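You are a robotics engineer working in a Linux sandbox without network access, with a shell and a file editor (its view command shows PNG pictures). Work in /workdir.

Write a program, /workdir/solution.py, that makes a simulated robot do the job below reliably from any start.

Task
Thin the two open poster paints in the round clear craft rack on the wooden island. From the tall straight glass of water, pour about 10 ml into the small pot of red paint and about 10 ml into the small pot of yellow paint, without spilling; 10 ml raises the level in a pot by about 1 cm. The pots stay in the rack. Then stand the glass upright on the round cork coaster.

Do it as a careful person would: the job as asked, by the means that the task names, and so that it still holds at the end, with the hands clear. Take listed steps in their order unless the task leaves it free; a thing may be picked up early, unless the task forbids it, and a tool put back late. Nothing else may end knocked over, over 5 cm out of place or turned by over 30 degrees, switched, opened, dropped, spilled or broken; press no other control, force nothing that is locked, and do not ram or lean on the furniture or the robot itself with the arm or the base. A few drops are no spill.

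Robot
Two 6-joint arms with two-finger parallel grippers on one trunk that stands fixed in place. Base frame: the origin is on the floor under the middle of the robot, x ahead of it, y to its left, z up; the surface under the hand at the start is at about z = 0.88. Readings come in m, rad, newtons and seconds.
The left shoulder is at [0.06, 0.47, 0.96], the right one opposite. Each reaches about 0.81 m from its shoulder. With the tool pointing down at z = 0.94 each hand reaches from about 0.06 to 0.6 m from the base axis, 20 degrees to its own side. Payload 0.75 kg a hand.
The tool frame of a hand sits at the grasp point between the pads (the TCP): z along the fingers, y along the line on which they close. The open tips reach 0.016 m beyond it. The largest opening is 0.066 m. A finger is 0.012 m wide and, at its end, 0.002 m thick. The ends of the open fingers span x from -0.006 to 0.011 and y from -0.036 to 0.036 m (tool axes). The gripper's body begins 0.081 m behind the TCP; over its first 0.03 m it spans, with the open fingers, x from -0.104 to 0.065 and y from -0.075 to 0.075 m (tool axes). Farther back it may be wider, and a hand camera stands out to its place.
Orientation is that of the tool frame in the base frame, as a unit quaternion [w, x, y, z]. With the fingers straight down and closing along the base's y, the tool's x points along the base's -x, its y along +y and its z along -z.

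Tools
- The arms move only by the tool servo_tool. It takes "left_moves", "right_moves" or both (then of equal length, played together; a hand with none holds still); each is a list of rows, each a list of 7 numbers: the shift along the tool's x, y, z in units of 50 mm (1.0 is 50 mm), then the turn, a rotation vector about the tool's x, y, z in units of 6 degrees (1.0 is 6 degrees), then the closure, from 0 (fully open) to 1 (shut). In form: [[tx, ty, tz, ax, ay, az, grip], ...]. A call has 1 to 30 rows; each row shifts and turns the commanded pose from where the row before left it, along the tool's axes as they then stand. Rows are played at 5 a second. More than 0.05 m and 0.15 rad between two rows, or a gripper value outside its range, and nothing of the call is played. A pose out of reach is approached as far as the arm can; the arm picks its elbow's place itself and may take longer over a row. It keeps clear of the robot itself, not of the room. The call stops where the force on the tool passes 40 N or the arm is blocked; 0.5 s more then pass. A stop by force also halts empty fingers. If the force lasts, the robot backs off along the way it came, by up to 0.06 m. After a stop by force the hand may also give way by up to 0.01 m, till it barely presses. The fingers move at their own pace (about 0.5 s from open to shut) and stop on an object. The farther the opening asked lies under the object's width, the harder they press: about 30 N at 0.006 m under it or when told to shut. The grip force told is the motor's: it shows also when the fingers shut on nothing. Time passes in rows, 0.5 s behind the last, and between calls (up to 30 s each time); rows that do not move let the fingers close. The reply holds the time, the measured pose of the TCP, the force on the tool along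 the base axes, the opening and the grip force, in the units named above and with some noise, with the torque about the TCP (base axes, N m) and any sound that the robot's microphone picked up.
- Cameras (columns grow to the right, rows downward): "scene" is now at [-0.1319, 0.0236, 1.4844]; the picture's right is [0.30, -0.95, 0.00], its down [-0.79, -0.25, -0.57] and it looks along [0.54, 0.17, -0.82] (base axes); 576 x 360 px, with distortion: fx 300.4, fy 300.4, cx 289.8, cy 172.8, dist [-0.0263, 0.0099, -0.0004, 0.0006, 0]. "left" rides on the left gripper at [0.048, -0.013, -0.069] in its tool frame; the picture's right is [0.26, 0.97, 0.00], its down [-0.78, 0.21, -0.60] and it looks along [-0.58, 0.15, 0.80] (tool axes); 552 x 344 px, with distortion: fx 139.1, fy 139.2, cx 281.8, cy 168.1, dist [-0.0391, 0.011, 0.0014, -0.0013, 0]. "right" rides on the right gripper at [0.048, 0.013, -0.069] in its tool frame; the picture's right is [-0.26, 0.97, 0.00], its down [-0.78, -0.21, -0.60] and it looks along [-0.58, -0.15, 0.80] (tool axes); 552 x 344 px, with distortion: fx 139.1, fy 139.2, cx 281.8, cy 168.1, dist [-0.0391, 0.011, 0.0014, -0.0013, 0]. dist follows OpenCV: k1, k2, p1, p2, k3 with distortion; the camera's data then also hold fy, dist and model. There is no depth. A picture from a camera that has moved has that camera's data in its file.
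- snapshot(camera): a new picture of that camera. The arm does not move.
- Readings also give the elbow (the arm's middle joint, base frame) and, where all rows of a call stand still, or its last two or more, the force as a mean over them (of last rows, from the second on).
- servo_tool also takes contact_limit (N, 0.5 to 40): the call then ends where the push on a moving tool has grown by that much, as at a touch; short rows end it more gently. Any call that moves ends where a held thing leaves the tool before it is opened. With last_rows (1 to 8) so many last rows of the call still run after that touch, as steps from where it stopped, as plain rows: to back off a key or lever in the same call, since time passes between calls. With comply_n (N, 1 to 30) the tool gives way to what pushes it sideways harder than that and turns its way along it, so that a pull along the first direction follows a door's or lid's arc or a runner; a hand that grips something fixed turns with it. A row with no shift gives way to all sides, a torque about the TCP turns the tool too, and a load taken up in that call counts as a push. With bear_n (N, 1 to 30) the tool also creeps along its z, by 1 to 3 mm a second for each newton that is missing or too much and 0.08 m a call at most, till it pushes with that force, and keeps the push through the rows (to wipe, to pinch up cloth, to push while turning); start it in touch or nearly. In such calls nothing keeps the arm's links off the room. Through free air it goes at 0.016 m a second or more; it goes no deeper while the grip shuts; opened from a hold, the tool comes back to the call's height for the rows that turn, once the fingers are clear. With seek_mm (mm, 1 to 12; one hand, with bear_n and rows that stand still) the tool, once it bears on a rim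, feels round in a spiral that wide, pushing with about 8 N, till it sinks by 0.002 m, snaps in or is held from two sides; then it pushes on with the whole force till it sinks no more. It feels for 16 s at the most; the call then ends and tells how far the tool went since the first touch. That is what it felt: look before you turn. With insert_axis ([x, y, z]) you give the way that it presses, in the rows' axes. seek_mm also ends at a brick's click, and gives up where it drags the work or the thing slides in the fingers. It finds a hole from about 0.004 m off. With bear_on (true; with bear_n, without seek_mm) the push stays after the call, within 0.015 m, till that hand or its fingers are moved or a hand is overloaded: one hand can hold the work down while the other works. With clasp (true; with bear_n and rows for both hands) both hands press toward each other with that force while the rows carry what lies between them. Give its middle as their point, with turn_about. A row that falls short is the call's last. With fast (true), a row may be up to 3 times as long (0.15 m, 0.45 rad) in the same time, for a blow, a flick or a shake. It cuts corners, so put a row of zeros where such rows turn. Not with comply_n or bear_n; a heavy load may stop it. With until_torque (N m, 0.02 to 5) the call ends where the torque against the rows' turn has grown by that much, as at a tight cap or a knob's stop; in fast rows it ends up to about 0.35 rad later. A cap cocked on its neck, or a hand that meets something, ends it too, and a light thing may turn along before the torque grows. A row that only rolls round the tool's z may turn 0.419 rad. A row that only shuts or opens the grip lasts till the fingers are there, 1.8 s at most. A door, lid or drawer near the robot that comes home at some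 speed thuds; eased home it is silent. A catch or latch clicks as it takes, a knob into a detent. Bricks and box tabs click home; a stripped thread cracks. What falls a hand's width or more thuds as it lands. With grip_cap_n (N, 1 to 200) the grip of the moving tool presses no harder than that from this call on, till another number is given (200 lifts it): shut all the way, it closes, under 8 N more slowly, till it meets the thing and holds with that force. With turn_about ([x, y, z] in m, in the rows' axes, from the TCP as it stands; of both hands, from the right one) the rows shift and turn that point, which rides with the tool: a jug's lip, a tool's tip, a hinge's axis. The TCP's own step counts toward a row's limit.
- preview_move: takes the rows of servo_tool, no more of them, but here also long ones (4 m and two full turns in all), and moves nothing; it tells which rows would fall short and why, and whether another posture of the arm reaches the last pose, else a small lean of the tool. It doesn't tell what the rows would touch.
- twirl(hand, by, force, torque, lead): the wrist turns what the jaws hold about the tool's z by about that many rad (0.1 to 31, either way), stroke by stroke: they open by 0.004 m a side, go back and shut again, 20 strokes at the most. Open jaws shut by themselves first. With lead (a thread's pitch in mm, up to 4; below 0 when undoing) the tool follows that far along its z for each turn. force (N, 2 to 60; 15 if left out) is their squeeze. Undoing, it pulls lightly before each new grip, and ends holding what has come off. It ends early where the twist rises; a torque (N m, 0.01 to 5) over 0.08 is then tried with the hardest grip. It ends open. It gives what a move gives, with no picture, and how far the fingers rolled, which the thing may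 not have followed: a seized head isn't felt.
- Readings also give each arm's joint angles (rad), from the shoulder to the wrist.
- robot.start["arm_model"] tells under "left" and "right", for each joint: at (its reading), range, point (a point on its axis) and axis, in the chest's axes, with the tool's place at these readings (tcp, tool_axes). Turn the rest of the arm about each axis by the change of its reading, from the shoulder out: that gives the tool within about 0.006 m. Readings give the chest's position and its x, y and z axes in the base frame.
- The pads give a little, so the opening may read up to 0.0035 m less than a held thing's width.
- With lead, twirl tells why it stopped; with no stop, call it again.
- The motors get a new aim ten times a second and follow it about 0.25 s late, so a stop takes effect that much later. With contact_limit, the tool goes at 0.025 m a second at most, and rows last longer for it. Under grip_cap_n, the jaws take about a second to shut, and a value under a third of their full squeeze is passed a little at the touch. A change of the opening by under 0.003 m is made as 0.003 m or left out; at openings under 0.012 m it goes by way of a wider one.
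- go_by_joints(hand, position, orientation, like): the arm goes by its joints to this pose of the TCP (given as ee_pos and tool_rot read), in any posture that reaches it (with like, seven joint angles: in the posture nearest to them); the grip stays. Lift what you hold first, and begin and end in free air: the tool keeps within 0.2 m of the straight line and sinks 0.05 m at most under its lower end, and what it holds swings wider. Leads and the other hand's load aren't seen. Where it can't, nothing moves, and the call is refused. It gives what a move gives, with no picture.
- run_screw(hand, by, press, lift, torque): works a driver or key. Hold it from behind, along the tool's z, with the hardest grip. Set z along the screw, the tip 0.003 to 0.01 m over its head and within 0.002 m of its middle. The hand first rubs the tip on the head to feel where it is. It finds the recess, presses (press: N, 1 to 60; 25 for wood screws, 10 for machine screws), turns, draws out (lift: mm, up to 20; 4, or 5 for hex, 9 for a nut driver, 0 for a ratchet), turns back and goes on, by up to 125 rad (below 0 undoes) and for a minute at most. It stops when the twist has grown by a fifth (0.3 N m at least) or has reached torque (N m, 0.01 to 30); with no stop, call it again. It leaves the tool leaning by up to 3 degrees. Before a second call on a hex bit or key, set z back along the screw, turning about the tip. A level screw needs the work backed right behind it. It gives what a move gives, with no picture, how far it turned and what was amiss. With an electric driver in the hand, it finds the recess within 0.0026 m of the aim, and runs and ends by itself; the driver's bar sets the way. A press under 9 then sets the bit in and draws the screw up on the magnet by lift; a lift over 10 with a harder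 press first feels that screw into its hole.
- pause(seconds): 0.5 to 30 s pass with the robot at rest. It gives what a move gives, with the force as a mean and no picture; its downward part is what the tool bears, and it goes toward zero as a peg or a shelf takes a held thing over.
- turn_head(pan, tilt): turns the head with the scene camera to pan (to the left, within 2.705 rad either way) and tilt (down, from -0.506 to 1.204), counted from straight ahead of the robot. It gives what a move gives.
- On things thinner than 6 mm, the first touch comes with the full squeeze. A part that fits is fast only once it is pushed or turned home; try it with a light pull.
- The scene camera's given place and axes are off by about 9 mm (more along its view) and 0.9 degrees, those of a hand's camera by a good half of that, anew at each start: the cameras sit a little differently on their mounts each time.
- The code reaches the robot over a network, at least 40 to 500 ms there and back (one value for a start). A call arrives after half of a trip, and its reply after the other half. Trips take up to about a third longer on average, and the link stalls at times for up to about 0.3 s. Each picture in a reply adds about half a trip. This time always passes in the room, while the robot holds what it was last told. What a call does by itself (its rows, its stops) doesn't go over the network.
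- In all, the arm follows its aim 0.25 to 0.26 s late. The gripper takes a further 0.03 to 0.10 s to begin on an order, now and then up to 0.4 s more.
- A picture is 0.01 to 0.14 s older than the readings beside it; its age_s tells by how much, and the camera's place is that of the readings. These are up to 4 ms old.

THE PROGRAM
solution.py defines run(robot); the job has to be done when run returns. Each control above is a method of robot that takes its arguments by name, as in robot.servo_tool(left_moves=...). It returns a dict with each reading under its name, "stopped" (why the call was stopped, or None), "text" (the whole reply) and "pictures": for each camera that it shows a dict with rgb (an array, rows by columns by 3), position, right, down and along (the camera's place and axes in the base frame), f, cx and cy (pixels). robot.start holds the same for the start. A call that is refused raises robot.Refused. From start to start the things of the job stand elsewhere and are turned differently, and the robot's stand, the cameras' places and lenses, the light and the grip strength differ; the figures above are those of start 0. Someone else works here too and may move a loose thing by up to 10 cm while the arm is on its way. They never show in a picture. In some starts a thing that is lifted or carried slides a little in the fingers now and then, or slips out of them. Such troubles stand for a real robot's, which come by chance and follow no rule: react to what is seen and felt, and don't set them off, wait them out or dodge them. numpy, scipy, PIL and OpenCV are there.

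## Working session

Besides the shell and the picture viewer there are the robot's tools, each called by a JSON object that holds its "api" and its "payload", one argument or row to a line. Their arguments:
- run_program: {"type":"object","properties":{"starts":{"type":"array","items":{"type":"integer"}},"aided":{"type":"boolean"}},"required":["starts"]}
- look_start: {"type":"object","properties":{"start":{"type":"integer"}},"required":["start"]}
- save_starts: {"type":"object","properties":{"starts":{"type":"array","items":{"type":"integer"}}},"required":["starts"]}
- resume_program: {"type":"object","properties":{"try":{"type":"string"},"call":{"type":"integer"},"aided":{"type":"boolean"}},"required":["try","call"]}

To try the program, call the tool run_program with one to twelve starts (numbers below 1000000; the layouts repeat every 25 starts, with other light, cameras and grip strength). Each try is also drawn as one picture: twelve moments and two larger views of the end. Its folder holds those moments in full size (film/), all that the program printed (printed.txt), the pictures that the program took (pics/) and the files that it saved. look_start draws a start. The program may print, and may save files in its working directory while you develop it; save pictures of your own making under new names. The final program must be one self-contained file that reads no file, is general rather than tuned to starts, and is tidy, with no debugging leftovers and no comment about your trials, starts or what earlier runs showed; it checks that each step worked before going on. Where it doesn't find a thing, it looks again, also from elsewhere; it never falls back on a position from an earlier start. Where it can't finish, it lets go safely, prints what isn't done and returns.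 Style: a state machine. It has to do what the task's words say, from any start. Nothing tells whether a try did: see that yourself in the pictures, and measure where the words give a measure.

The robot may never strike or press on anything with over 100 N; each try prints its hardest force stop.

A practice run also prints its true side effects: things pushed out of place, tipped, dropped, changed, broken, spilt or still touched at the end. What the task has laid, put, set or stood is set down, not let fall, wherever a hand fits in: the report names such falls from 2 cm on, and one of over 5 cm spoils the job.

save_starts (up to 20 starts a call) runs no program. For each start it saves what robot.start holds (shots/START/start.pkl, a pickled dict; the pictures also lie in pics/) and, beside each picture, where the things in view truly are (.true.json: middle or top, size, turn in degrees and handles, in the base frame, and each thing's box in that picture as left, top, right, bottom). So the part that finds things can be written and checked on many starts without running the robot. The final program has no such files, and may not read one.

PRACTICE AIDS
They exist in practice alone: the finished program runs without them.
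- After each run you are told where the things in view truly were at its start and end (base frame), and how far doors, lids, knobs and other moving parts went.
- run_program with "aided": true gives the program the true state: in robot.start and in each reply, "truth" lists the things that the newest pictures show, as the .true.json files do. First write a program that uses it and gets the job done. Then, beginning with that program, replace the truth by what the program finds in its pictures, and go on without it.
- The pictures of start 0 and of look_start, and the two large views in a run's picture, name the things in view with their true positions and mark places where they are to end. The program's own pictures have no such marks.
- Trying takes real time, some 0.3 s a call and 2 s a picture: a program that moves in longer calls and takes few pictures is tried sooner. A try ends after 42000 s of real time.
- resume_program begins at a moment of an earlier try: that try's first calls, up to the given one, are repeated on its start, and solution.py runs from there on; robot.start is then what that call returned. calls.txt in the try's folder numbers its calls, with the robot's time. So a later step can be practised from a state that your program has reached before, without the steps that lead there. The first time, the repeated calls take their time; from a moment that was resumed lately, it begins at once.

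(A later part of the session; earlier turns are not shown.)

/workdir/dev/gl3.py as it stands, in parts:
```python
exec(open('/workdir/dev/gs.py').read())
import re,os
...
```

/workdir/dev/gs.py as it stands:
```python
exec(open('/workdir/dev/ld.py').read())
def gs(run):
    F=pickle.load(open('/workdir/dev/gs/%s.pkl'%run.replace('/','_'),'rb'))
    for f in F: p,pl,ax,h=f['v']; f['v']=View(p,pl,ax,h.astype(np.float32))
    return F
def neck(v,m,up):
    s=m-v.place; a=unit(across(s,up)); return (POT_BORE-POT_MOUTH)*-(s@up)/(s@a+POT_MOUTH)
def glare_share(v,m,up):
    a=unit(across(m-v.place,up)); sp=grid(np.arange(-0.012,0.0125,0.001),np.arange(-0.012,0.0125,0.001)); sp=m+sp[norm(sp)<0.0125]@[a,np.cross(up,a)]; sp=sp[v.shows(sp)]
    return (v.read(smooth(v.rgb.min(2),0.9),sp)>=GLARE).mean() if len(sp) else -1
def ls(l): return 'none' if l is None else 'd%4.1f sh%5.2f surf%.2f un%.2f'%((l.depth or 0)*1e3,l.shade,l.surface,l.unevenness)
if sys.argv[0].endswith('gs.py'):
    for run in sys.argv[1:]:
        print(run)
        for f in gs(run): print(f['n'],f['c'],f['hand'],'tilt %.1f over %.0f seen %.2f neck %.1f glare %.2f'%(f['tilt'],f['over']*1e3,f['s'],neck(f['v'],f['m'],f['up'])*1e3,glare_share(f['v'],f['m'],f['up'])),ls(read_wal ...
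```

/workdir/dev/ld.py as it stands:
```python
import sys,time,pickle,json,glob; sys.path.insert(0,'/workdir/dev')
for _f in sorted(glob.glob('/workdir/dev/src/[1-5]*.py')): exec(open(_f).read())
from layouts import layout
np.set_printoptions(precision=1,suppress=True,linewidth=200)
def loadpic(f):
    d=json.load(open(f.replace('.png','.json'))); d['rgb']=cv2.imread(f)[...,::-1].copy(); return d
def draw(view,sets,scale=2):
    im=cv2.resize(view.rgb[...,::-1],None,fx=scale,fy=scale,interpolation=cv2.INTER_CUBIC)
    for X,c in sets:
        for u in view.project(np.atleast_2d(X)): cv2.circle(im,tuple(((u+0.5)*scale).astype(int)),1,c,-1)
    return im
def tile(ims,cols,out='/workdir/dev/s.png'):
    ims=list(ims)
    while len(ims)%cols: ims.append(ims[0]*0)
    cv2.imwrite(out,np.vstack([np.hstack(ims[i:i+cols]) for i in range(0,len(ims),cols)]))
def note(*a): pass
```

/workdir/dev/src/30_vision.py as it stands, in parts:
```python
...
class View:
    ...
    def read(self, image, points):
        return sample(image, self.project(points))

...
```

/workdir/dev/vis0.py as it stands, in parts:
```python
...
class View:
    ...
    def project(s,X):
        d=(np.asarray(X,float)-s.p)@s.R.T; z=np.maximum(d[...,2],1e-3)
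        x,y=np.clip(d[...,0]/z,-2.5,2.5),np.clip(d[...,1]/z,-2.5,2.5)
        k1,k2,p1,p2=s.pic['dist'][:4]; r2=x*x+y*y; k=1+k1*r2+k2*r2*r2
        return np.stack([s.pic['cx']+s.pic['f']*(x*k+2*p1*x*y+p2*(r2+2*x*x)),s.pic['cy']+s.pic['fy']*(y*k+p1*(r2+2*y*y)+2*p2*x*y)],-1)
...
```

```bash
cd /workdir/dev; cat src/40_plan.py
```

```text
# ---------------------------------------------------------------- planning

GRIP_PITCH, GRIP_UNDER_RIM, GRIP_DEPTH = 12 * DEG, 0.04, 0.003
POUR_TILT, READY_TILT, CARRY_TILT, HOVER_TILT = 77 * DEG, 62 * DEG, 58 * DEG, 55 * DEG
LIP_BACK = 0.006
HOVER_UP, LIFT, STAND_OFF = 0.12, 0.1, 0.07
ROUTE_MARGIN, MOST_TWIST, AXES_ERROR = 0.045, 0.4, 3 * DEG

Hold = namedtuple("Hold", "rim axis")
Hold.__doc__ = "The middle of the glass's rim and the glass's axis, in the tool's frame."
Stance = namedtuple("Stance", "azimuth flip before above score")
Stance.__doc__ = "A way to take or set down the glass, with the postures at the stand-off and over the spot."
Pour = namedtuple("Pour", "azimuth spin height flip hover sight score")
Pour.__doc__ = """A way to pour: where the glass points, how it is spun on its axis, the lip's height over the pot,
the posture high above it, and the hand camera's line of sight into the pot."""

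_GRIP_AXES = side_grip_axes(0.0, GRIP_PITCH)
USUAL_HOLD = Hold(_GRIP_AXES.T @ [-GRIP_DEPTH, 0, GRIP_UNDER_RIM], _GRIP_AXES.T @ UP)


def slid(before, now):
    return norm(now.rim - before.rim) > 0.003 or angle_between(now.axis, before.axis) > 4 * DEG


def fit_to_carry(hold):
    return hold.rim @ hold.axis > 0.02


def fit_to_pour(hold):
    """Whether the glass still sits in the fingers nearly as it is meant to.

    With its rim drawn in towards the hand, the pot would show only steeply and at the picture's edge.
    """
    under_rim = hold.rim @ hold.axis
    return (angle_between(hold.axis, USUAL_HOLD.axis) < 10 * DEG and 0.03 < under_rim < 0.052
            and norm(across(hold.rim, hold.axis) - across(USUAL_HOLD.rim, USUAL_HOLD.axis)) < 0.01
            and (USUAL_HOLD.rim - hold.rim) @ [0.6, 0, 0.8] < 0.011)


def hand_points(hand, closed_by=0.0):
    """Points on the fingers, the gripper's body, the camera and its bracket, in the tool's frame."""
    fingers = ((16, -1, 9, 36), (5, -5, 11, 39), (-5, -9, 13, 43), (-20, -14, 17, 50), (-33, -19, 25, 56),
               (-45, -23, 24, 58), (-60, -20, 18, 58))
    points = [(x, s * (y - closed_by), z) for z, x0, x1, y in fingers for x in (x0, x1) for s in (1, -1)]
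    points += [(x, y, z) for x in (-17, 15) for y in (-75, 75) for z in (-72, -95)]
    points += [(x, 13 * SIDE[hand] + y, z) for x, z in ((52, -60), (63, -72)) for y in (-10, 10)]
    points += [(x, y, z) for x, z in ((-105, -108), (-99, -90), (-75, -130), (-60, -85)) for y in (-28, 0, 28)]
    return np.array(points) * 1e-3


def glass_points(hold):
    depths = (0.0, 0.012, 0.024, 0.036, 0.048, 0.06, 0.075, 0.1, GLASS_HEIGHT)
    return np.vstack([circle(hold.rim - d * hold.axis, hold.axis, GLASS_RADIUS, 20)[0] for d in depths])


def post_distance(points, centre, radius, top):
    """Distance from an upright cylinder that stands on the table."""
    out, over = norm(points[..., :2] - centre[:2]) - radius, points[..., 2] - top
    return np.hypot(np.maximum(out, 0), np.maximum(over, 0)) + np.minimum(np.maximum(out, over), 0)


class World:
    """Where the things were last seen. Pots are given by their mouths, the glass by its foot.

    The head's camera and each arm have errors of their own, so `shift` moves everything
    together to where a hand's camera finds one of the things.
    """

    def __init__(self, pots, rack_yaw):
        self.pots, self.glass, self.coaster = pots, None, None
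        self.rack_axes = about(2, rack_yaw)
        self.pivot = at_height(pots["yellow"] - self.rack_axes @ RACK_YELLOW, TABLE)
        self.offset = np.zeros(3)

    def shift(self, by):
        self.offset, self.pivot = self.offset + by, self.pivot + by
        self.pots = {colour: pot + by for colour, pot in self.pots.items()}
        self.glass, self.coaster = (None if thing is None else thing + by for thing in (self.glass, self.coaster))

    def distance(self, points, without=()):
        """Distance from the nearest obstacle. What lies beyond the things of the job counts as one."""
        points = points - self.offset[2] * UP
        x, y, z = np.moveaxis(points, -1, 0)
        far = 0.1 + max(thing[0] for thing in (self.pivot, self.glass, self.coaster) if thing is not None)
        before_divider = RACK_DIVIDER - (points - self.pivot) @ self.rack_axes[:, 0]
        parts = [z - TABLE,
                 np.maximum(z - TRUNK_TOP, x - self.offset[0] - TRUNK_FRONT),
                 np.maximum(z - LOOSE_LID_TOP, self.pivot[1] + RACK_RADIUS + 0.02 - y),
                 np.maximum(z - TALL_THINGS_TOP, far - x),
                 post_distance(points, self.pivot, RACK_RADIUS, RACK_FRONT_TOP),
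                 np.maximum(post_distance(points, self.pivot, RACK_RADIUS, RACK_WALL_TOP), before_divider),
                 np.maximum(post_distance(points, self.pivot, RACK_RADIUS + 0.004, RACK_CONTENTS_TOP),
                            before_divider + 0.01)]
        parts += [post_distance(points, self.pivot + self.rack_axes @ lid, POT_RADIUS, LID_TOP) for lid in RACK_LIDS]
        parts += [post_distance(points, pot, POT_BORE, POT_TOP) for colour, pot in self.pots.items()
                  if colour not in without]
        if self.glass is not None and "glass" not in without:
            parts.append(post_distance(points, self.glass, GLASS_RADIUS, TABLE + GLASS_HEIGHT))
        return np.min(parts, 0)

    def clearance(self, hand, q, hold=None, without=()):
        """Least distance of the arm, and of the glass if it is held, from the obstacles."""
        place, axes, wrist, elbow = forward(hand, q)
        points = hand_points(hand) if hold is None else np.vstack([hand_points(hand, 3), glass_points(hold)])
        placed = place[..., None, :] + points @ np.swapaxes(axes, -1, -2)
        tool = self.distance(placed, without) - AXES_ERROR * norm(points)
        spine = [wrist + f * (place - wrist) for f in (0.35, 0.18)]
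        spine += [wrist + f * (elbow - wrist) for f in (0.0, 0.15, 0.3, 0.5, 0.75)]
        return np.minimum(tool.min(-1), self.distance(np.stack(spine, -2), without).min(-1) - 0.04)


def glass_frame(hold):
    """Axes of the held glass in the tool's frame: z along the glass, x the way the fingers point."""
    ahead = unit(across(UP, hold.axis))
    return np.column_stack([ahead, np.cross(hold.axis, ahead), hold.axis])


def standing_pose(hold, foot, azimuth):
    """Tool pose that has the held glass upright with its foot at a given place."""
    axes = about(2, azimuth) @ glass_frame(hold).T
    return foot + GLASS_HEIGHT * UP - axes @ hold.rim, axes


def stand_off(place, azimuth, distance):
    """A place on the slightly falling line along which the fingers come to the glass."""
    return place + distance * (0.45 * UP - heading(azimuth))


def pouring_pose(hold, mouth, azimuth, spin, height, up=UP):
    """Tool pose that has the glass at the tilt for pouring, its lip over the near half of a pot's mouth."""
    swing = turn_onto(UP, up) @ about(2, azimuth)
    tipped = swing @ about(1, POUR_TILT)
    rim = mouth + np.multiply.outer(height, up) - LIP_BACK * swing[..., 0] - GLASS_RADIUS * tipped[..., 0]
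    axes = tipped @ about(2, spin) @ glass_frame(hold).T
    return rim - axes @ hold.rim, axes


def tilt_of(hold, axes, up=UP):
    return angle_between(axes @ hold.axis, up)


def twist_of(hold, axes):
    """The share of the glass's weight that tries to swing it about the line between the pads."""
    return np.abs((np.cross(axes @ hold.axis, UP) * axes[..., 1]).sum(-1))


def roll_for(hold, axes, tilt, up=UP):
    """The least roll about the tool's z that gives the glass a tilt."""
    a, u = hold.axis, up @ axes
    rolled = np.arctan2(u[..., 0] * a[1] - u[..., 1] * a[0], u[..., 0] * a[0] + u[..., 1] * a[1])
    cosine = (np.cos(tilt) - a[2] * u[..., 2]) / (norm(a[:2]) * norm(u[..., :2]))
    return np.sign(rolled) * np.arccos(np.clip(cosine, -1, 1)) - rolled


def tilted(hold, axes, tilt, up=UP):
    return axes @ about(2, roll_for(hold, axes, tilt, up))


def raised(hand, hold, place, axes, height):
    """A place on the way up from a pouring pose: straight up, then also back, which keeps the pot in the picture."""
    if height <= 0.02:
        return place + height * UP
    back = 0.5 * unit(across(axes[..., 2], UP)) + 0.3 * unit(across(axes @ hold.axis, UP))
    return drawn_in(hand, place + height * UP - (height - 0.02) * back, axes)


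def past_finger(hand, place, axes, point):
    """How far a point lies on the open side of the lower finger's edge, as the hand's camera sees it."""
    eye, local = camera_place(hand), np.einsum("...i,...ij->...j", point - place, axes)
    local[..., 1], side = np.abs(local[..., 1]), np.sign(local[..., 1:2])
    eye = eye * np.concatenate([np.ones_like(side), side, np.ones_like(side)], -1)
    return ((local - eye) * unit(np.cross([0.024, 0.055, -0.045] - eye, [0.009, 0.033, 0.016] - eye))).sum(-1)


def plan_pours(world, hand, hold, colour):
    """The ways in which a hand can pour into a pot with its off-centre camera on the low side, the best first."""
    spins, heights = SIDE[hand] * np.arange(70, 91, 5) * DEG, np.arange(0.012, 0.031, 0.003)
    azimuth, spin, height, flip = grid(np.arange(-120, 121, 4) * DEG, spins, heights, (1, -1)).T
    mouth = world.pots[colour]
    place, axes = pouring_pose(hold, mouth, azimuth, spin, height)
    poses = ((0, READY_TILT), (0, POUR_TILT), (0, POUR_TILT + 4 * DEG), (0.04, READY_TILT), (HOVER_UP, HOVER_TILT))
    q, spare = inverse(hand, np.stack([raised(hand, hold, place, axes, rise) for rise, _ in poses]),
                       np.stack([tilted(hold, axes, tilt) for _, tilt in poses]), flip)
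    shown = past_finger(hand, place, tilted(hold, axes, READY_TILT), mouth)
    usable = np.flatnonzero(handy(q, spare).all(0) & (np.abs(q - q[0]) < 1).all((0, 2)) & (shown > 0.008))
    q, spare, place, axes, shown = q[:, usable], spare[0, usable], place[usable], axes[usable], shown[usable]
    room = world.clearance(hand, q, hold, without=(colour, "glass"))
    room = np.minimum(room[:4].min(0), room[4] - 0.02)
    sight = unit(mouth - place - tilted(hold, axes, READY_TILT) @ camera_place(hand))
    steepness = np.arcsin(-sight[:, 2])
    score = (np.minimum(room, 0.003) - 0.4 * (height[usable] - 0.012) + 0.007 - 0.008 * twist_of(hold, axes)
             - 0.3 * np.maximum(0.018 - shown, 0) - 0.02 * np.maximum(steepness - 57 * DEG, 0)
             - 0.1 * np.maximum(0.06 - spare, 0)
             - 0.1 * np.maximum(outreach(q[0])[1] - 0.63, 0) - 0.005 * np.maximum(0.6 - np.abs(q[0, :, 4]), 0))
    ways = [Pour(azimuth[i], spin[i], height[i], flip[i], *rest)
            for i, r, *rest in zip(usable, room, q[4], sight, score) if r > 0]
    return sorted(ways, key=lambda way: -way.score)


def plan_stances(world, hand, hold, foot):
    """The ways in which a hand can take the glass from a spot or set it down there, the best first."""
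    azimuth, flip = grid(np.arange(-120, 121, 5) * DEG, (1, -1)).T
    place, axes = standing_pose(hold, foot, azimuth)
    places = np.stack([place, stand_off(place, azimuth, STAND_OFF), place + LIFT * UP])
    q, spare = inverse(hand, places, np.stack([axes] * 3), flip)
    usable = np.flatnonzero(handy(q, spare).all(0) & (np.abs(q - q[0]) < 1).all((0, 2)))
    room = world.clearance(hand, q[:, usable], without=("glass",)).min(0) + 0.005
    score = (np.minimum(room, 0.024) + 0.3 * np.clip(room - 0.024, 0, 0.02)
             - 0.02 * np.maximum(0.6 - np.abs(q[0, usable, 4]), 0) - 0.1 * np.maximum(0.06 - spare[0, usable], 0))
    ways = [Stance(azimuth[i], flip[i], q[1, i], q[2, i], s) for i, s, r in zip(usable, score, room) if r > 0.006]
    return sorted(ways, key=lambda way: -way.score)


def effort(a, b):
    """How long the way between two postures is. Bending the wrist over to its other side counts extra."""
    return norm((a - b) * [1.5, 1.5, 1.0, 0.6, 0.8, 0.5]) + 1.0 * (a[..., 4] * b[..., 4] < 0)


def same_winding(a, b):
    """Whether the wrist gets from one posture to the other without turning the glass over."""
    return abs(a[3] + a[5] - b[3] - b[5]) < np.pi


def plan_route(worlds, hand, hold, start, goal):
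    """Postures that lead from start to goal on straight lines in joint space, clear in each of the worlds, or None."""
    def room(q):
        return np.min([world.clearance(hand, q, hold) for world in worlds], 0)

    ends = np.stack([start, goal])
    end_places, end_room = forward(hand, ends)[0], room(ends)
    if hold is not None:
        end_axes = forward(hand, ends)[1]
        most_tilt = max(CARRY_TILT, tilt_of(hold, end_axes).max() + DEG)
        most_twist = max(MOST_TWIST, twist_of(hold, end_axes).max() + 0.03)

    def free(a, b):
        a, b = np.broadcast_arrays(np.atleast_2d(a), np.atleast_2d(b))
        q = a[:, None] + np.linspace(0, 1, 22)[1:-1, None] * (b - a)[:, None]
        places, axes = forward(hand, q)[:2]
        ok = np.ones(len(q), bool)
        if hold is not None:
            ok = ((tilt_of(hold, axes) < most_tilt) & (twist_of(hold, axes) < most_twist)).all(1)
        near_ends = (end_room - 0.008 + 0.2 * norm(places[ok][:, :, None] - end_places)).min(-1)
        ok[ok] = (room(q[ok]) > np.minimum(near_ends, ROUTE_MARGIN)).all(1)
        return ok

    if free(start, goal)[0]:
        return [goal]
    rng = np.random.default_rng(0)
    for spread in (0.12, 0.25, 0.5):
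        vias = start + rng.uniform(-0.1, 1.1, (1000, 1)) * (goal - start) + spread * rng.normal(size=(1000, 6))
        vias -= [0, 0.15, 0.1, 0, 0, 0]
        vias = vias[((vias > JOINT_LOW + 0.15) & (vias < JOINT_HIGH - 0.15)).all(1)
                    & (vias[:, 2] > 0.95) & (vias[:, 2] < 2.5) & (np.abs(vias[:, 4]) > 0.25)]
        if hold is not None:
            axes = forward(hand, vias)[1]
            vias = vias[(tilt_of(hold, axes) < most_tilt) & (twist_of(hold, axes) < most_twist)]
        vias = vias[room(vias) > ROUTE_MARGIN]
        vias = vias[np.argsort(effort(start, vias) + effort(vias, goal))[:100]]
        out, home = free(start, vias), free(vias, goal)
        if (out & home).any():
            return [vias[out & home][0], goal]
        for via in vias[out][:6]:
            onward = vias[home][free(via, vias[home])]
            if len(onward):
                return [via, onward[0], goal]
    return None
```

```bash
cd /workdir/dev; cat > gcv.py <<'EOF'
# cached gauge frames, zoomed about the pot
import sys; a=sys.argv[1:]; sys.argv=['x']
exec(open('/workdir/dev/gs.py').read())
S=int(a[0]); cols=int(a[1]); span=int(a[2]); ims=[]
for spec in a[3:]:
    r,c,*ns=spec.split(':'); c={'r':'red','y':'yellow'}[c]
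    for f in gs(r):
        if f['c']!=c or (ns and str(f['n']) not in ns[0].split(',')): continue
        v=f['v']; ce=v.project(f['m'][None])[0]
        up=v.axes@UP; ang=np.degrees(np.arctan2(up[0],-up[1])); M=cv2.getRotationMatrix2D(tuple(ce),ang,S/span); M[:,2]+=np.array([S/2,S*0.45])-ce
        im=cv2.warpAffine(np.ascontiguousarray(v.rgb[...,::-1]).astype(np.uint8),M,(S,S),flags=cv2.INTER_CUBIC); cv2.putText(im,'%s %d o%.0f'%(r[4:],f['n'],f['over']*1e3),(3,14),0,0.5,(255,255,255),1); ims.append(im)
tile(ims,cols); print(len(ims))
EOF
python gs.py 040/238; python gcv.py 480 4 240 040/238:y:221,224,226,228 040/238:r:115,120,122,127
```

```text
040/238
96 red left tilt 60.8 over 66 seen 0.70 neck 3.4 glare 0.00 d10.2 sh 0.56 surf5.79 un0.34
98 red left tilt 61.5 over 37 seen 0.73 neck 3.6 glare 0.00 d10.1 sh 0.70 surf5.89 un0.37
100 red left tilt 63.2 over 23 seen 0.66 neck 3.2 glare 0.00 d 9.9 sh 0.72 surf5.77 un0.36
102 red left tilt 62.2 over 14 seen 0.59 neck 2.8 glare 0.00 d10.1 sh 0.61 surf5.75 un0.37
106 red left tilt 64.8 over 13 seen 0.53 neck 2.7 glare 0.00 d10.2 sh 0.59 surf5.63 un0.28
108 red left tilt 65.6 over 14 seen 0.61 neck 2.7 glare 0.00 d10.0 sh 0.58 surf5.67 un0.31
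110 red left tilt 65.5 over 14 seen 0.57 neck 2.7 glare 0.00 d 9.9 sh 0.59 surf5.78 un0.31
113 red left tilt 65.5 over 15 seen 0.53 neck 2.7 glare 0.00 d10.0 sh 0.59 surf5.62 un0.36
115 red left tilt 65.3 over 15 seen 0.51 neck 2.7 glare 0.00 d10.1 sh 0.60 surf5.74 un0.35
117 red left tilt 65.3 over 15 seen 0.56 neck 2.8 glare 0.01 d 8.8 sh 0.78 surf5.88 un0.37
120 red left tilt 65.5 over 15 seen 0.60 neck 2.7 glare 0.01 d 8.1 sh 0.70 surf5.85 un0.35
122 red left tilt 65.8 over 15 seen 0.65 neck 2.7 glare 0.01 d 4.1 sh 0.10 surf5.59 un0.03
124 red left tilt 65.4 over 15 seen 0.66 neck 2.8 glare 0.04 d 3.4 sh 0.03 surf5.62 un0.04
127 red left tilt 65.5 over 15 seen 0.69 neck 2.7 glare 0.02 d 3.4 sh 0.03 surf5.69 un0.05
196 yellow right tilt 61.9 over 43 seen 0.75 neck 3.8 glare 0.07 d12.0 sh 0.79 surf6.04 un0.45
198 yellow right tilt 62.6 over 22 seen 0.70 neck 2.9 glare 0.00 d11.5 sh 0.80 surf6.03 un0.75
201 yellow right tilt 62.5 over 12 seen 0.73 neck 2.5 glare 0.00 d11.9 sh 0.81 surf5.97 un0.85
204 yellow right tilt 63.1 over 12 seen 0.66 neck 2.4 glare 0.00 d11.9 sh 0.79 surf6.00 un0.84
206 yellow right tilt 62.1 over 15 seen 0.72 neck 2.6 glare 0.00 d11.6 sh 0.79 surf5.98 un0.79
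210 yellow right tilt 65.6 over 16 seen 0.72 neck 2.4 glare 0.00 d11.5 sh 0.75 surf5.93 un0.81
212 yellow right tilt 66.1 over 17 seen 0.69 neck 2.4 glare 0.00 d11.6 sh 0.76 surf5.99 un0.81
214 yellow right tilt 66.5 over 17 seen 0.71 neck 2.4 glare 0.00 d11.5 sh 0.76 surf5.89 un0.80
216 yellow right tilt 66.1 over 18 seen 0.70 neck 2.5 glare 0.00 d11.7 sh 0.75 surf5.90 un0.84
221 yellow right tilt 66.2 over 15 seen 0.67 neck 2.4 glare 0.00 d11.8 sh 0.74 surf5.90 un0.80
224 yellow right tilt 66.4 over 16 seen 0.62 neck 2.4 glare 0.00 d 9.8 sh 0.72 surf6.06 un0.66
226 yellow right tilt 66.5 over 16 seen 0.66 neck 2.4 glare 0.00 d 8.2 sh 0.23 surf5.60 un0.03
228 yellow right tilt 66.1 over 16 seen 0.61 neck 2.4 glare 0.00 d 7.0 sh 0.15 surf5.48 un0.02
230 yellow right tilt 66.3 over 17 seen 0.64 neck 2.4 glare 0.00 d 5.0 sh 0.06 surf5.45 un0.03
232 yellow right tilt 66.3 over 17 seen 0.66 neck 2.4 glare 0.00 d 3.7 sh 0.05 surf5.55 un0.05
234 yellow right tilt 66.4 over 17 seen 0.64 neck 2.4 glare 0.00 d 3.6 sh 0.04 surf5.45 un0.05
8
```

View /workdir/dev/s.png

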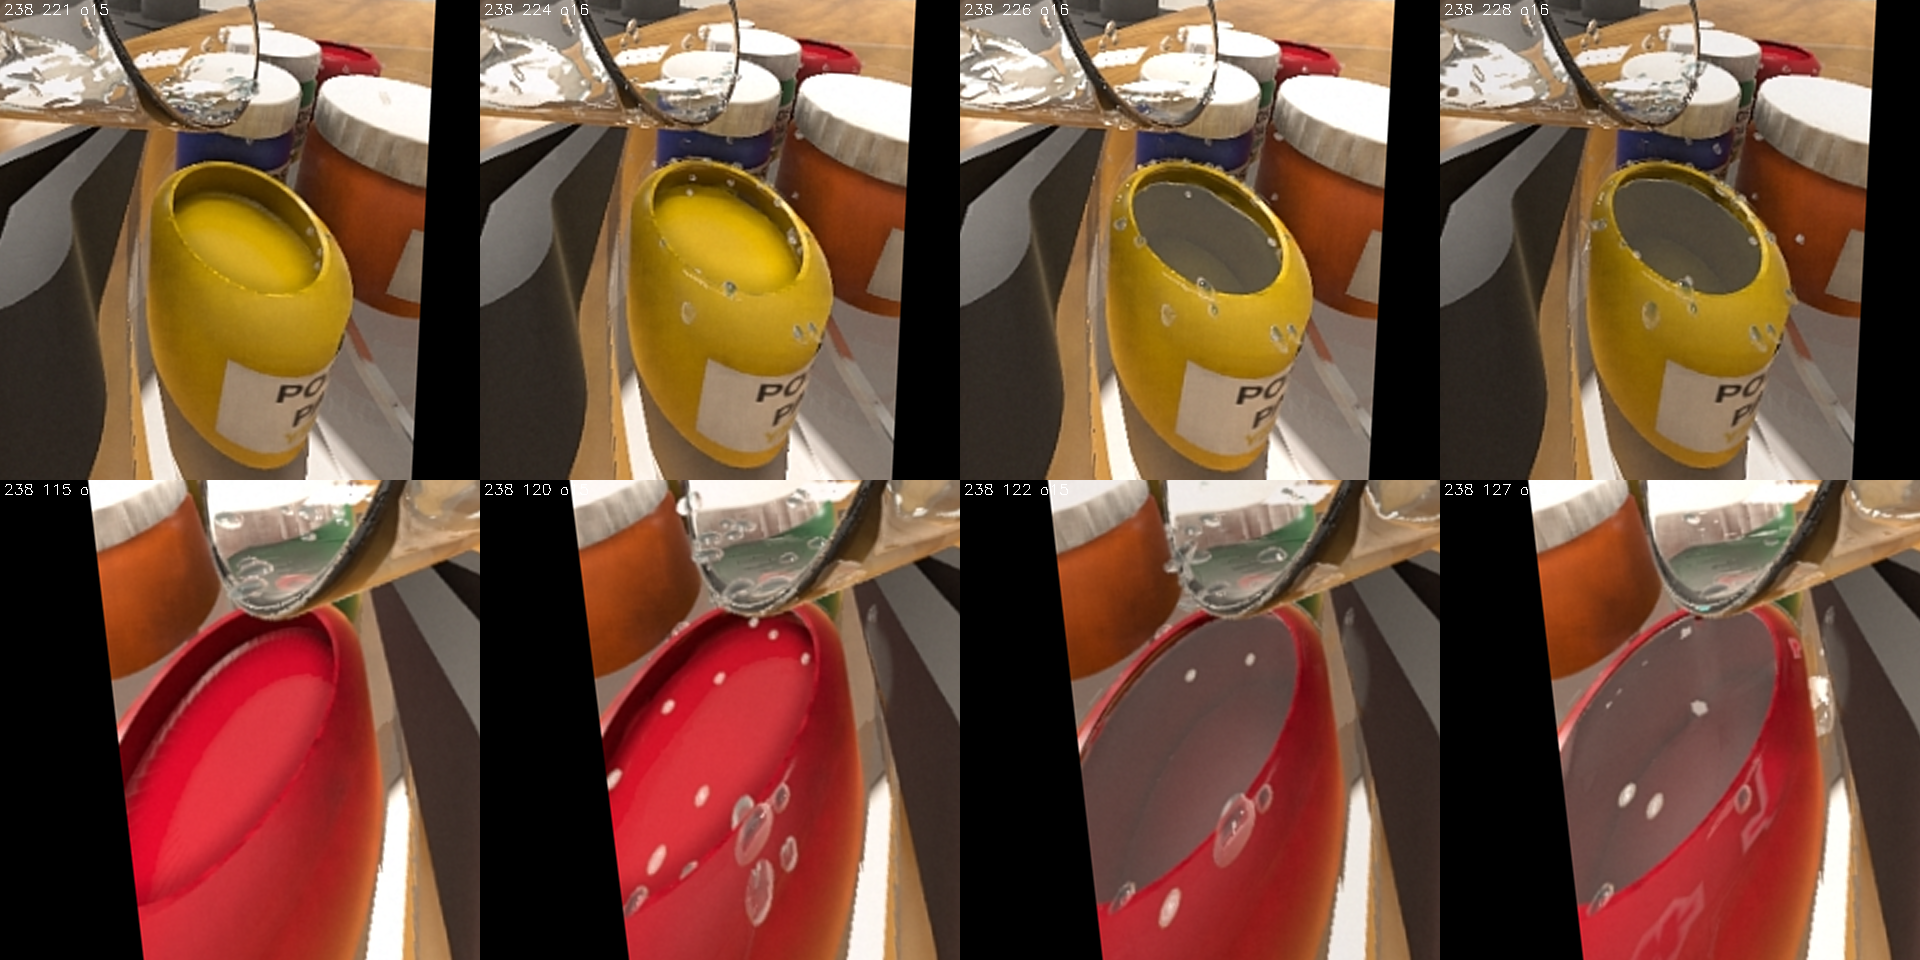

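```bash
cd /workdir/dev; python gcv.py 600 3 200 040/238:r:115,117,120,122,124,127; sed -n '/^Level\|^GLARE\|^def read_wall/,/^def \|^# ---/p' src/32_close.py | head -120
```

```text
6
GLARE, DAZZLE = 110, 150  # How bright in all three colours a lamp's reflection is at its fringe and within it.

Level = namedtuple("Level", "depth shade surface unevenness dazzling")
Level.__doc__ = """What shows in a pot: how far under the mouth the dark band of the far wall ends, if there is one,
how much darker that wall is than the liquid's surface, how light and how uneven the surface is,
and whether a lamp's reflection covers too much of it to trust all that."""


def read_wall(view, mouth, up):
```

View /workdir/dev/s.png

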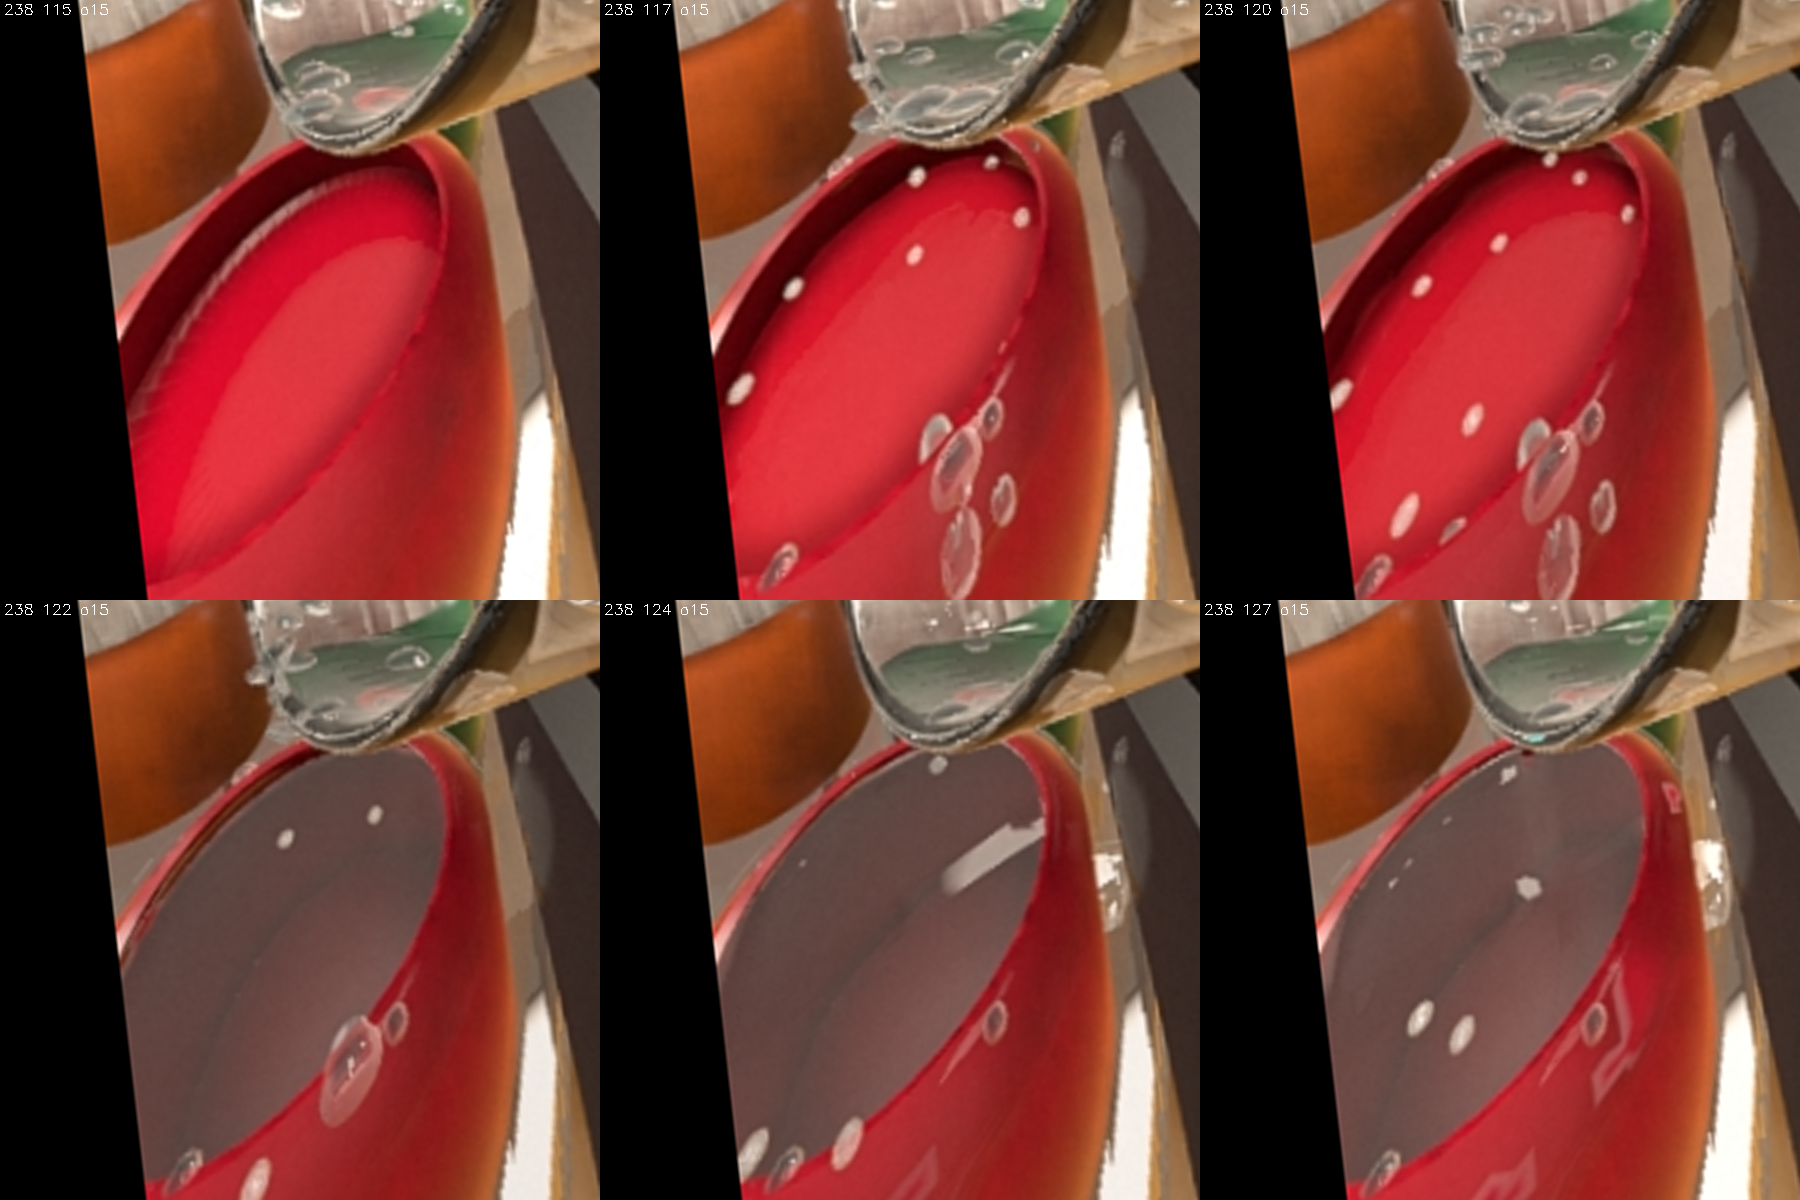

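```bash
cd /workdir/dev; cat dump.py pe.py mkexp.py | head -120; sed -n '/^def read_wall/,$p' src/32_close.py | head -70; cat ../runs/040_start227/printed.txt; cat ../runs/040_start227/calls.txt | tr '\n' ';' | cut -c1-6000
```

```text
# ---- practice experiment: dose the pots in _POTS, then tip the rest out so that the spill report measures it
_init = Job.__init__
def _init2(self, robot):
    _init(self, robot); self.to_thin = list(_POTS)
Job.__init__ = _init2
_choose = Job.choose
def _choose2(self):
    state = _choose(self)
    return self.dump if self.hold is not None and not self.to_thin else state
Job.choose = _choose2
def _dump(self):
    arm = self.arm
    self.hold_aside()
    way = roll_for(self.hold, arm.aimed_axes(), 135 * DEG)
    if abs(arm.aim[5] + SIDE[arm.hand] * way) > 2.95:
        way = way - np.sign(way) * 270 * DEG
    arm.roll(np.linspace(0, way, 31)[1:] * 0.5)
    arm.roll(np.linspace(0, way, 31)[1:] * 0.5)
    self.robot.pause(seconds=4)
    print("tilt", round(tilt_of(self.hold, arm.axes) / DEG))
Job.dump = _dump
_CFG = {141: ([-0.123, -0.0313, 1.4989, 2.373], 'yellow', False, 0.0), 142: ([-0.1236, 0.0033, 1.49, 2.344], 'yellow', False, 0.0), 146: ([-0.1155, -0.004, 1.5021, 2.392], 'yellow', False, 0.0), 147: ([-0.1387, 0.0113, 1.4751, 2.35], 'yellow', False, 0.0), 149: ([-0.1158, 0.0162, 1.5038, 3.1430000000000002], 'yellow', False, 0.0), 152: ([-0.1181, -0.0071, 1.4981, 2.605], 'yellow', False, 0.0), 143: ([-0.1092, -0.0054, 1.515, 2.4459999999999997], 'red', False, 0.0), 144: ([-0.1114, -0.0231, 1.5162, 2.946], 'red', False, 0.0), 145: ([-0.1122, -0.0003, 1.5081, 2.727], 'red', False, 0.0), 155: ([-0.1136, -0.0146, 1.5075, 2.8689999999999998], 'red', False, 0.0), 156: ([-0.1219, 0.0003, 1.4921, 2.314], 'red', False, 0.0), 181: ([-0.1226, -0.0013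, 1.4913, 2.596], 'red', False, 0.0)}

def _init3(self, robot):
    global DOSE
    _init(self, robot); p = robot.start["pictures"]["scene"]; key = np.r_[p["position"], p["f"] / 100]
    s = min(_CFG, key=lambda s: norm(key - _CFG[s][0])); _, colour, self._over, dose = _CFG[s]
    self.to_thin = [colour]; DOSE = dose or DOSE; print("experiment", s, colour, self._over, DOSE)
Job.__init__ = _init3
_rise = Job.rise
def _rise2(self):
    dose = self.to_thin and self.doses.get(self.to_thin[0])
    if self._over and dose and dose.over():
        self._over = False
        for more in (0.6, 1.0, 1.4):
            peak = dose.peak + more * DEG
            tilts = np.r_[np.arange(peak, REST_TILT, -2.1 * DEG)[::-1], np.arange(peak, REST_TILT, -6 * DEG), REST_TILT]
            self.arm.roll(roll_for(self.hold, self.arm.aimed_axes(), tilts, self.pot_up))
            self.arm.look(); note("extra", more)
    _rise(self)
Job.rise = _rise2
_aside = Job.hold_aside
def _dump2(self):
    def aside():
        _aside(self)
        if self.arm.hand == "left":
            self.arm.travel([np.r_[-1.65, self.arm.q[1:]]], 0.7)
    self.hold_aside = aside
    _dump(self)
Job.dump = _dump2
# mkexp.py "141:y!,143:r8.5,..." : per-start experiment settings, keyed by the start's first readings
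import sys,pickle,glob
cfg={}
for item in sys.argv[1].split(','):
    s,c=item.split(':'); f=sorted(glob.glob('/workdir/runs/*_start%s/log.pkl'%s))[-1]
    st=pickle.load(open(f,'rb'))[0][1]; key=list(st['pictures']['scene']['position'])+[st['pictures']['scene']['f']/100]
    cfg[int(s)]=([float(k) for k in key],{'r':'red','y':'yellow'}[c[0]],c.endswith('!'),float(c[1:].strip('!') or 0))
open('pe.py','w').write('_CFG = %r\n'%cfg+'''
def _init3(self, robot):
    global DOSE
    _init(self, robot); p = robot.start["pictures"]["scene"]; key = np.r_[p["position"], p["f"] / 100]
    s = min(_CFG, key=lambda s: norm(key - _CFG[s][0])); _, colour, self._over, dose = _CFG[s]
    self.to_thin = [colour]; DOSE = dose or DOSE; print("experiment", s, colour, self._over, DOSE)
Job.__init__ = _init3
_rise = Job.rise
def _rise2(self):
    dose = self.to_thin and self.doses.get(self.to_thin[0])
    if self._over and dose and dose.over():
        self._over = False
        for more in (0.6, 1.0, 1.4):
            peak = dose.peak + more * DEG
            tilts = np.r_[np.arange(peak, REST_TILT, -2.1 * DEG)[::-1], np.arange(peak, REST_TILT, -6 * DEG), REST_TILT]
            self.arm.roll(roll_for(self.hold, self.arm.aimed_axes(), tilts, self.pot_up))
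            self.arm.look(); note("extra", more)
    _rise(self)
Job.rise = _rise2
_aside = Job.hold_aside
def _dump2(self):
    def aside():
        _aside(self)
        if self.arm.hand == "left":
            self.arm.travel([np.r_[-1.65, self.arm.q[1:]]], 0.7)
    self.hold_aside = aside
    _dump(self)
Job.dump = _dump2
''')
def read_wall(view, mouth, up):
    """The level in a pot, or None if its far wall is hidden."""
    image, sight = smooth(np.log(view.rgb.sum(2) + 40.0), 0.4), mouth - view.place
    ahead, angles = unit(across(sight, up)), np.linspace(-0.5, 0.5, 21)[:, None]
    under_neck = (POT_BORE - POT_MOUTH) * -(sight @ up) / (sight @ ahead + POT_MOUTH)
    depths = np.arange(under_neck - 0.0005, 0.016, 0.0001)
    wall = mouth + POT_BORE * (np.cos(angles) * ahead + np.sin(angles) * np.cross(up, ahead))
    wall = wall[:, None] - depths[:, None] * up
    wall = wall[view.shows(wall[:, len(depths) // 3])]
    spots = grid(np.arange(-0.012, 0.0055, 0.001), np.arange(-0.012, 0.0125, 0.001))
    spots = mouth + spots[norm(spots) < 0.0125] @ [ahead, np.cross(up, ahead)]
    if len(wall) < 7 or view.shows(spots).mean() < 0.3:
        return None
    spots = spots[view.shows(spots)]
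    white = view.read(smooth(view.rgb.min(2), 0.9), spots)
    spots = spots[white < GLARE] if (white < GLARE).mean() > 0.15 else spots
    light = np.percentile(view.read(image, wall), 30, axis=0)
    ends = depths[light - np.minimum.accumulate(light) > 0.12]
    dim, surface = np.percentile(view.read(smooth(image, 0.9), spots), [4, 50])
    shade = surface - light[depths > 0.003].mean()
    banded = len(ends) and (ends[0] > under_neck + 0.0005 or shade > 0.05)
    return Level(ends[0] if banded else None, shade, surface, surface - dim, (white > DAZZLE).mean() > 0.35)


The red paint has got about 10.1 ml.
take: the right arm was stopped: stopped in row 11 (right hand): the held thing left the tool; the commanded pose is now the measured one
recover: the glass is not in the fingers
take: the hand's camera does not show the glass
take: the hand's camera does not show the glass
take: the hand's camera does not show the glass
take: the hand's camera does not show the glass
survey: the rack or the standing glass was not found
Not done: the yellow paint has not got about 10 ml; the glass is not on the coaster
1 1.8 s servo_tool;2 5.7 s servo_tool;3 6.9 s turn_head;4 7.0 s snapshot;5 15.8 s servo_tool;6 21.9 s servo_tool;7 22.1 s snapshot;8 27.4 s servo_tool;9 29.1 s servo_tool;10 29.3 s snapshot;11 33.0 s servo_tool;12 33.2 s snapshot;13 35.9 s servo_tool;14 36.0 s snapshot;15 38.5 s servo_tool;16 38.7 s snapshot;17 41.8 s servo_tool;18 42.0 s snapshot;19 46.9 s servo_tool;20 47.0 s snapshot;21 49.0 s servo_tool;22 49.2 s snapshot;23 54.4 s servo_tool;24 54.6 s snapshot;25 59.2 s servo_tool;26 63.7 s servo_tool;27 63.8 s snapshot;28 68.3 s servo_tool;29 68.5 s snapshot;30 71.0 s servo_tool;31 71.2 s snapshot;32 72.9 s servo_tool;33 73.0 s snapshot;34 74.7 s servo_tool;35 76.0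 s servo_tool;36 76.2 s snapshot;37 77.8 s servo_tool;38 78.0 s snapshot;39 79.4 s servo_tool;40 80.7 s servo_tool;41 80.8 s snapshot;42 82.9 s servo_tool;43 83.1 s snapshot;44 85.5 s servo_tool;45 85.7 s snapshot;46 88.4 s servo_tool;47 88.5 s snapshot;48 91.5 s servo_tool;49 91.7 s snapshot;50 94.7 s servo_tool;51 94.8 s snapshot;52 97.7 s servo_tool;53 97.8 s snapshot;54 100.8 s servo_tool;55 101.0 s snapshot;56 102.9 s servo_tool;57 104.7 s servo_tool;58 107.0 s servo_tool;59 113.0 s servo_tool;60 117.8 s servo_tool;61 121.9 s servo_tool;62 122.0 s snapshot;63 122.5 s snapshot;64 126.2 s servo_tool;65 127.8 s servo_tool;66 129.1 s servo_tool;67 130.4 s servo_tool;68 131.8 s servo_tool;69 133.1 s servo_tool;70 134.0 s servo_tool;71 135.7 s servo_tool;72 135.8 s snapshot;73 137.4 s servo_tool;74 137.6 s snapshot;75 139.2 s servo_tool;76 139.4 s snapshot;77 141.0 s servo_tool;78 141.1 s snapshot;79 142.8 s servo_tool;80 142.9 s snapshot;81 146.7 s servo_tool;82 146.8 s snapshot;83 149.7 s servo_tool;84 154.2 s servo_tool;85 158.7 s servo_tool;86 163.2 s servo_tool;87 164.3 s turn_head;88 164.5 s snapshot;89 169.0 s servo_tool;90 172.7 s servo_tool;91 172.8 s snapshot;92 176.4 s servo_tool;93 176.6 s snapshot;94 180.3 s servo_tool;95 180.4 s snapshot;96 183.3 s servo_tool;97 183.5 s snapshot;98 186.3 s servo_tool;99 186.4 s snapshot;100 190.1 s servo_tool;101 190.2 s snapshot;102 197.1 s servo_tool;103 197.3 s snapshot;104 199.3 s servo_tool;105 199.4 s snapshot;106 203.0 s servo_tool;107 204.5 s servo_tool;108 208.9 s servo_tool;109 213.4 s servo_tool;110 214.6 s turn_head;111 214.7 s snapshot;112 216.5 s turn_head;113 216.7 s snapshot;114 218.5 s turn_head;115 218.7 s snapshot;116 220.8 s servo_tool;117 224.7 s servo_tool;118 228.4 s servo_tool;119 228.5 s snapshot;120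 230.5 s servo_tool;121 230.7 s snapshot;122 235.5 s servo_tool;123 239.6 s servo_tool;124 240.9 s turn_head;125 241.1 s snapshot;126 242.9 s turn_head;127 243.1 s snapshot;128 244.9 s turn_head;129 245.0 s snapshot;130 249.2 s servo_tool;131 252.8 s servo_tool;132 253.0 s snapshot;133 254.9 s servo_tool;134 255.1 s snapshot;135 259.9 s servo_tool;136 263.9 s servo_tool;137 265.3 s turn_head;138 265.5 s snapshot;139 269.7 s servo_tool;140 273.4 s servo_tool;141 273.6 s snapshot;142 275.5 s servo_tool;143 275.7 s snapshot;144 280.5 s servo_tool;145 284.6 s servo_tool;146 285.7 s turn_head;147 285.9 s snapshot;148 287.6 s turn_head;149 287.8 s snapshot;150 291.9 s servo_tool;151 295.6 s servo_tool;152 295.7 s snapshot;153 297.7 s servo_tool;154 297.9 s snapshot;155 302.6 s servo_tool;156 306.7 s servo_tool;157 308.1 s turn_head;158 308.2 s snapshot;159 310.0 s turn_head;160 310.1 s snapshot;161 311.9 s turn_head;162 312.1 s snapshot;163 313.7 s turn_head;164 313.9 s snapshot;165 315.5 s turn_head;166 315.7 s snapshot;
```

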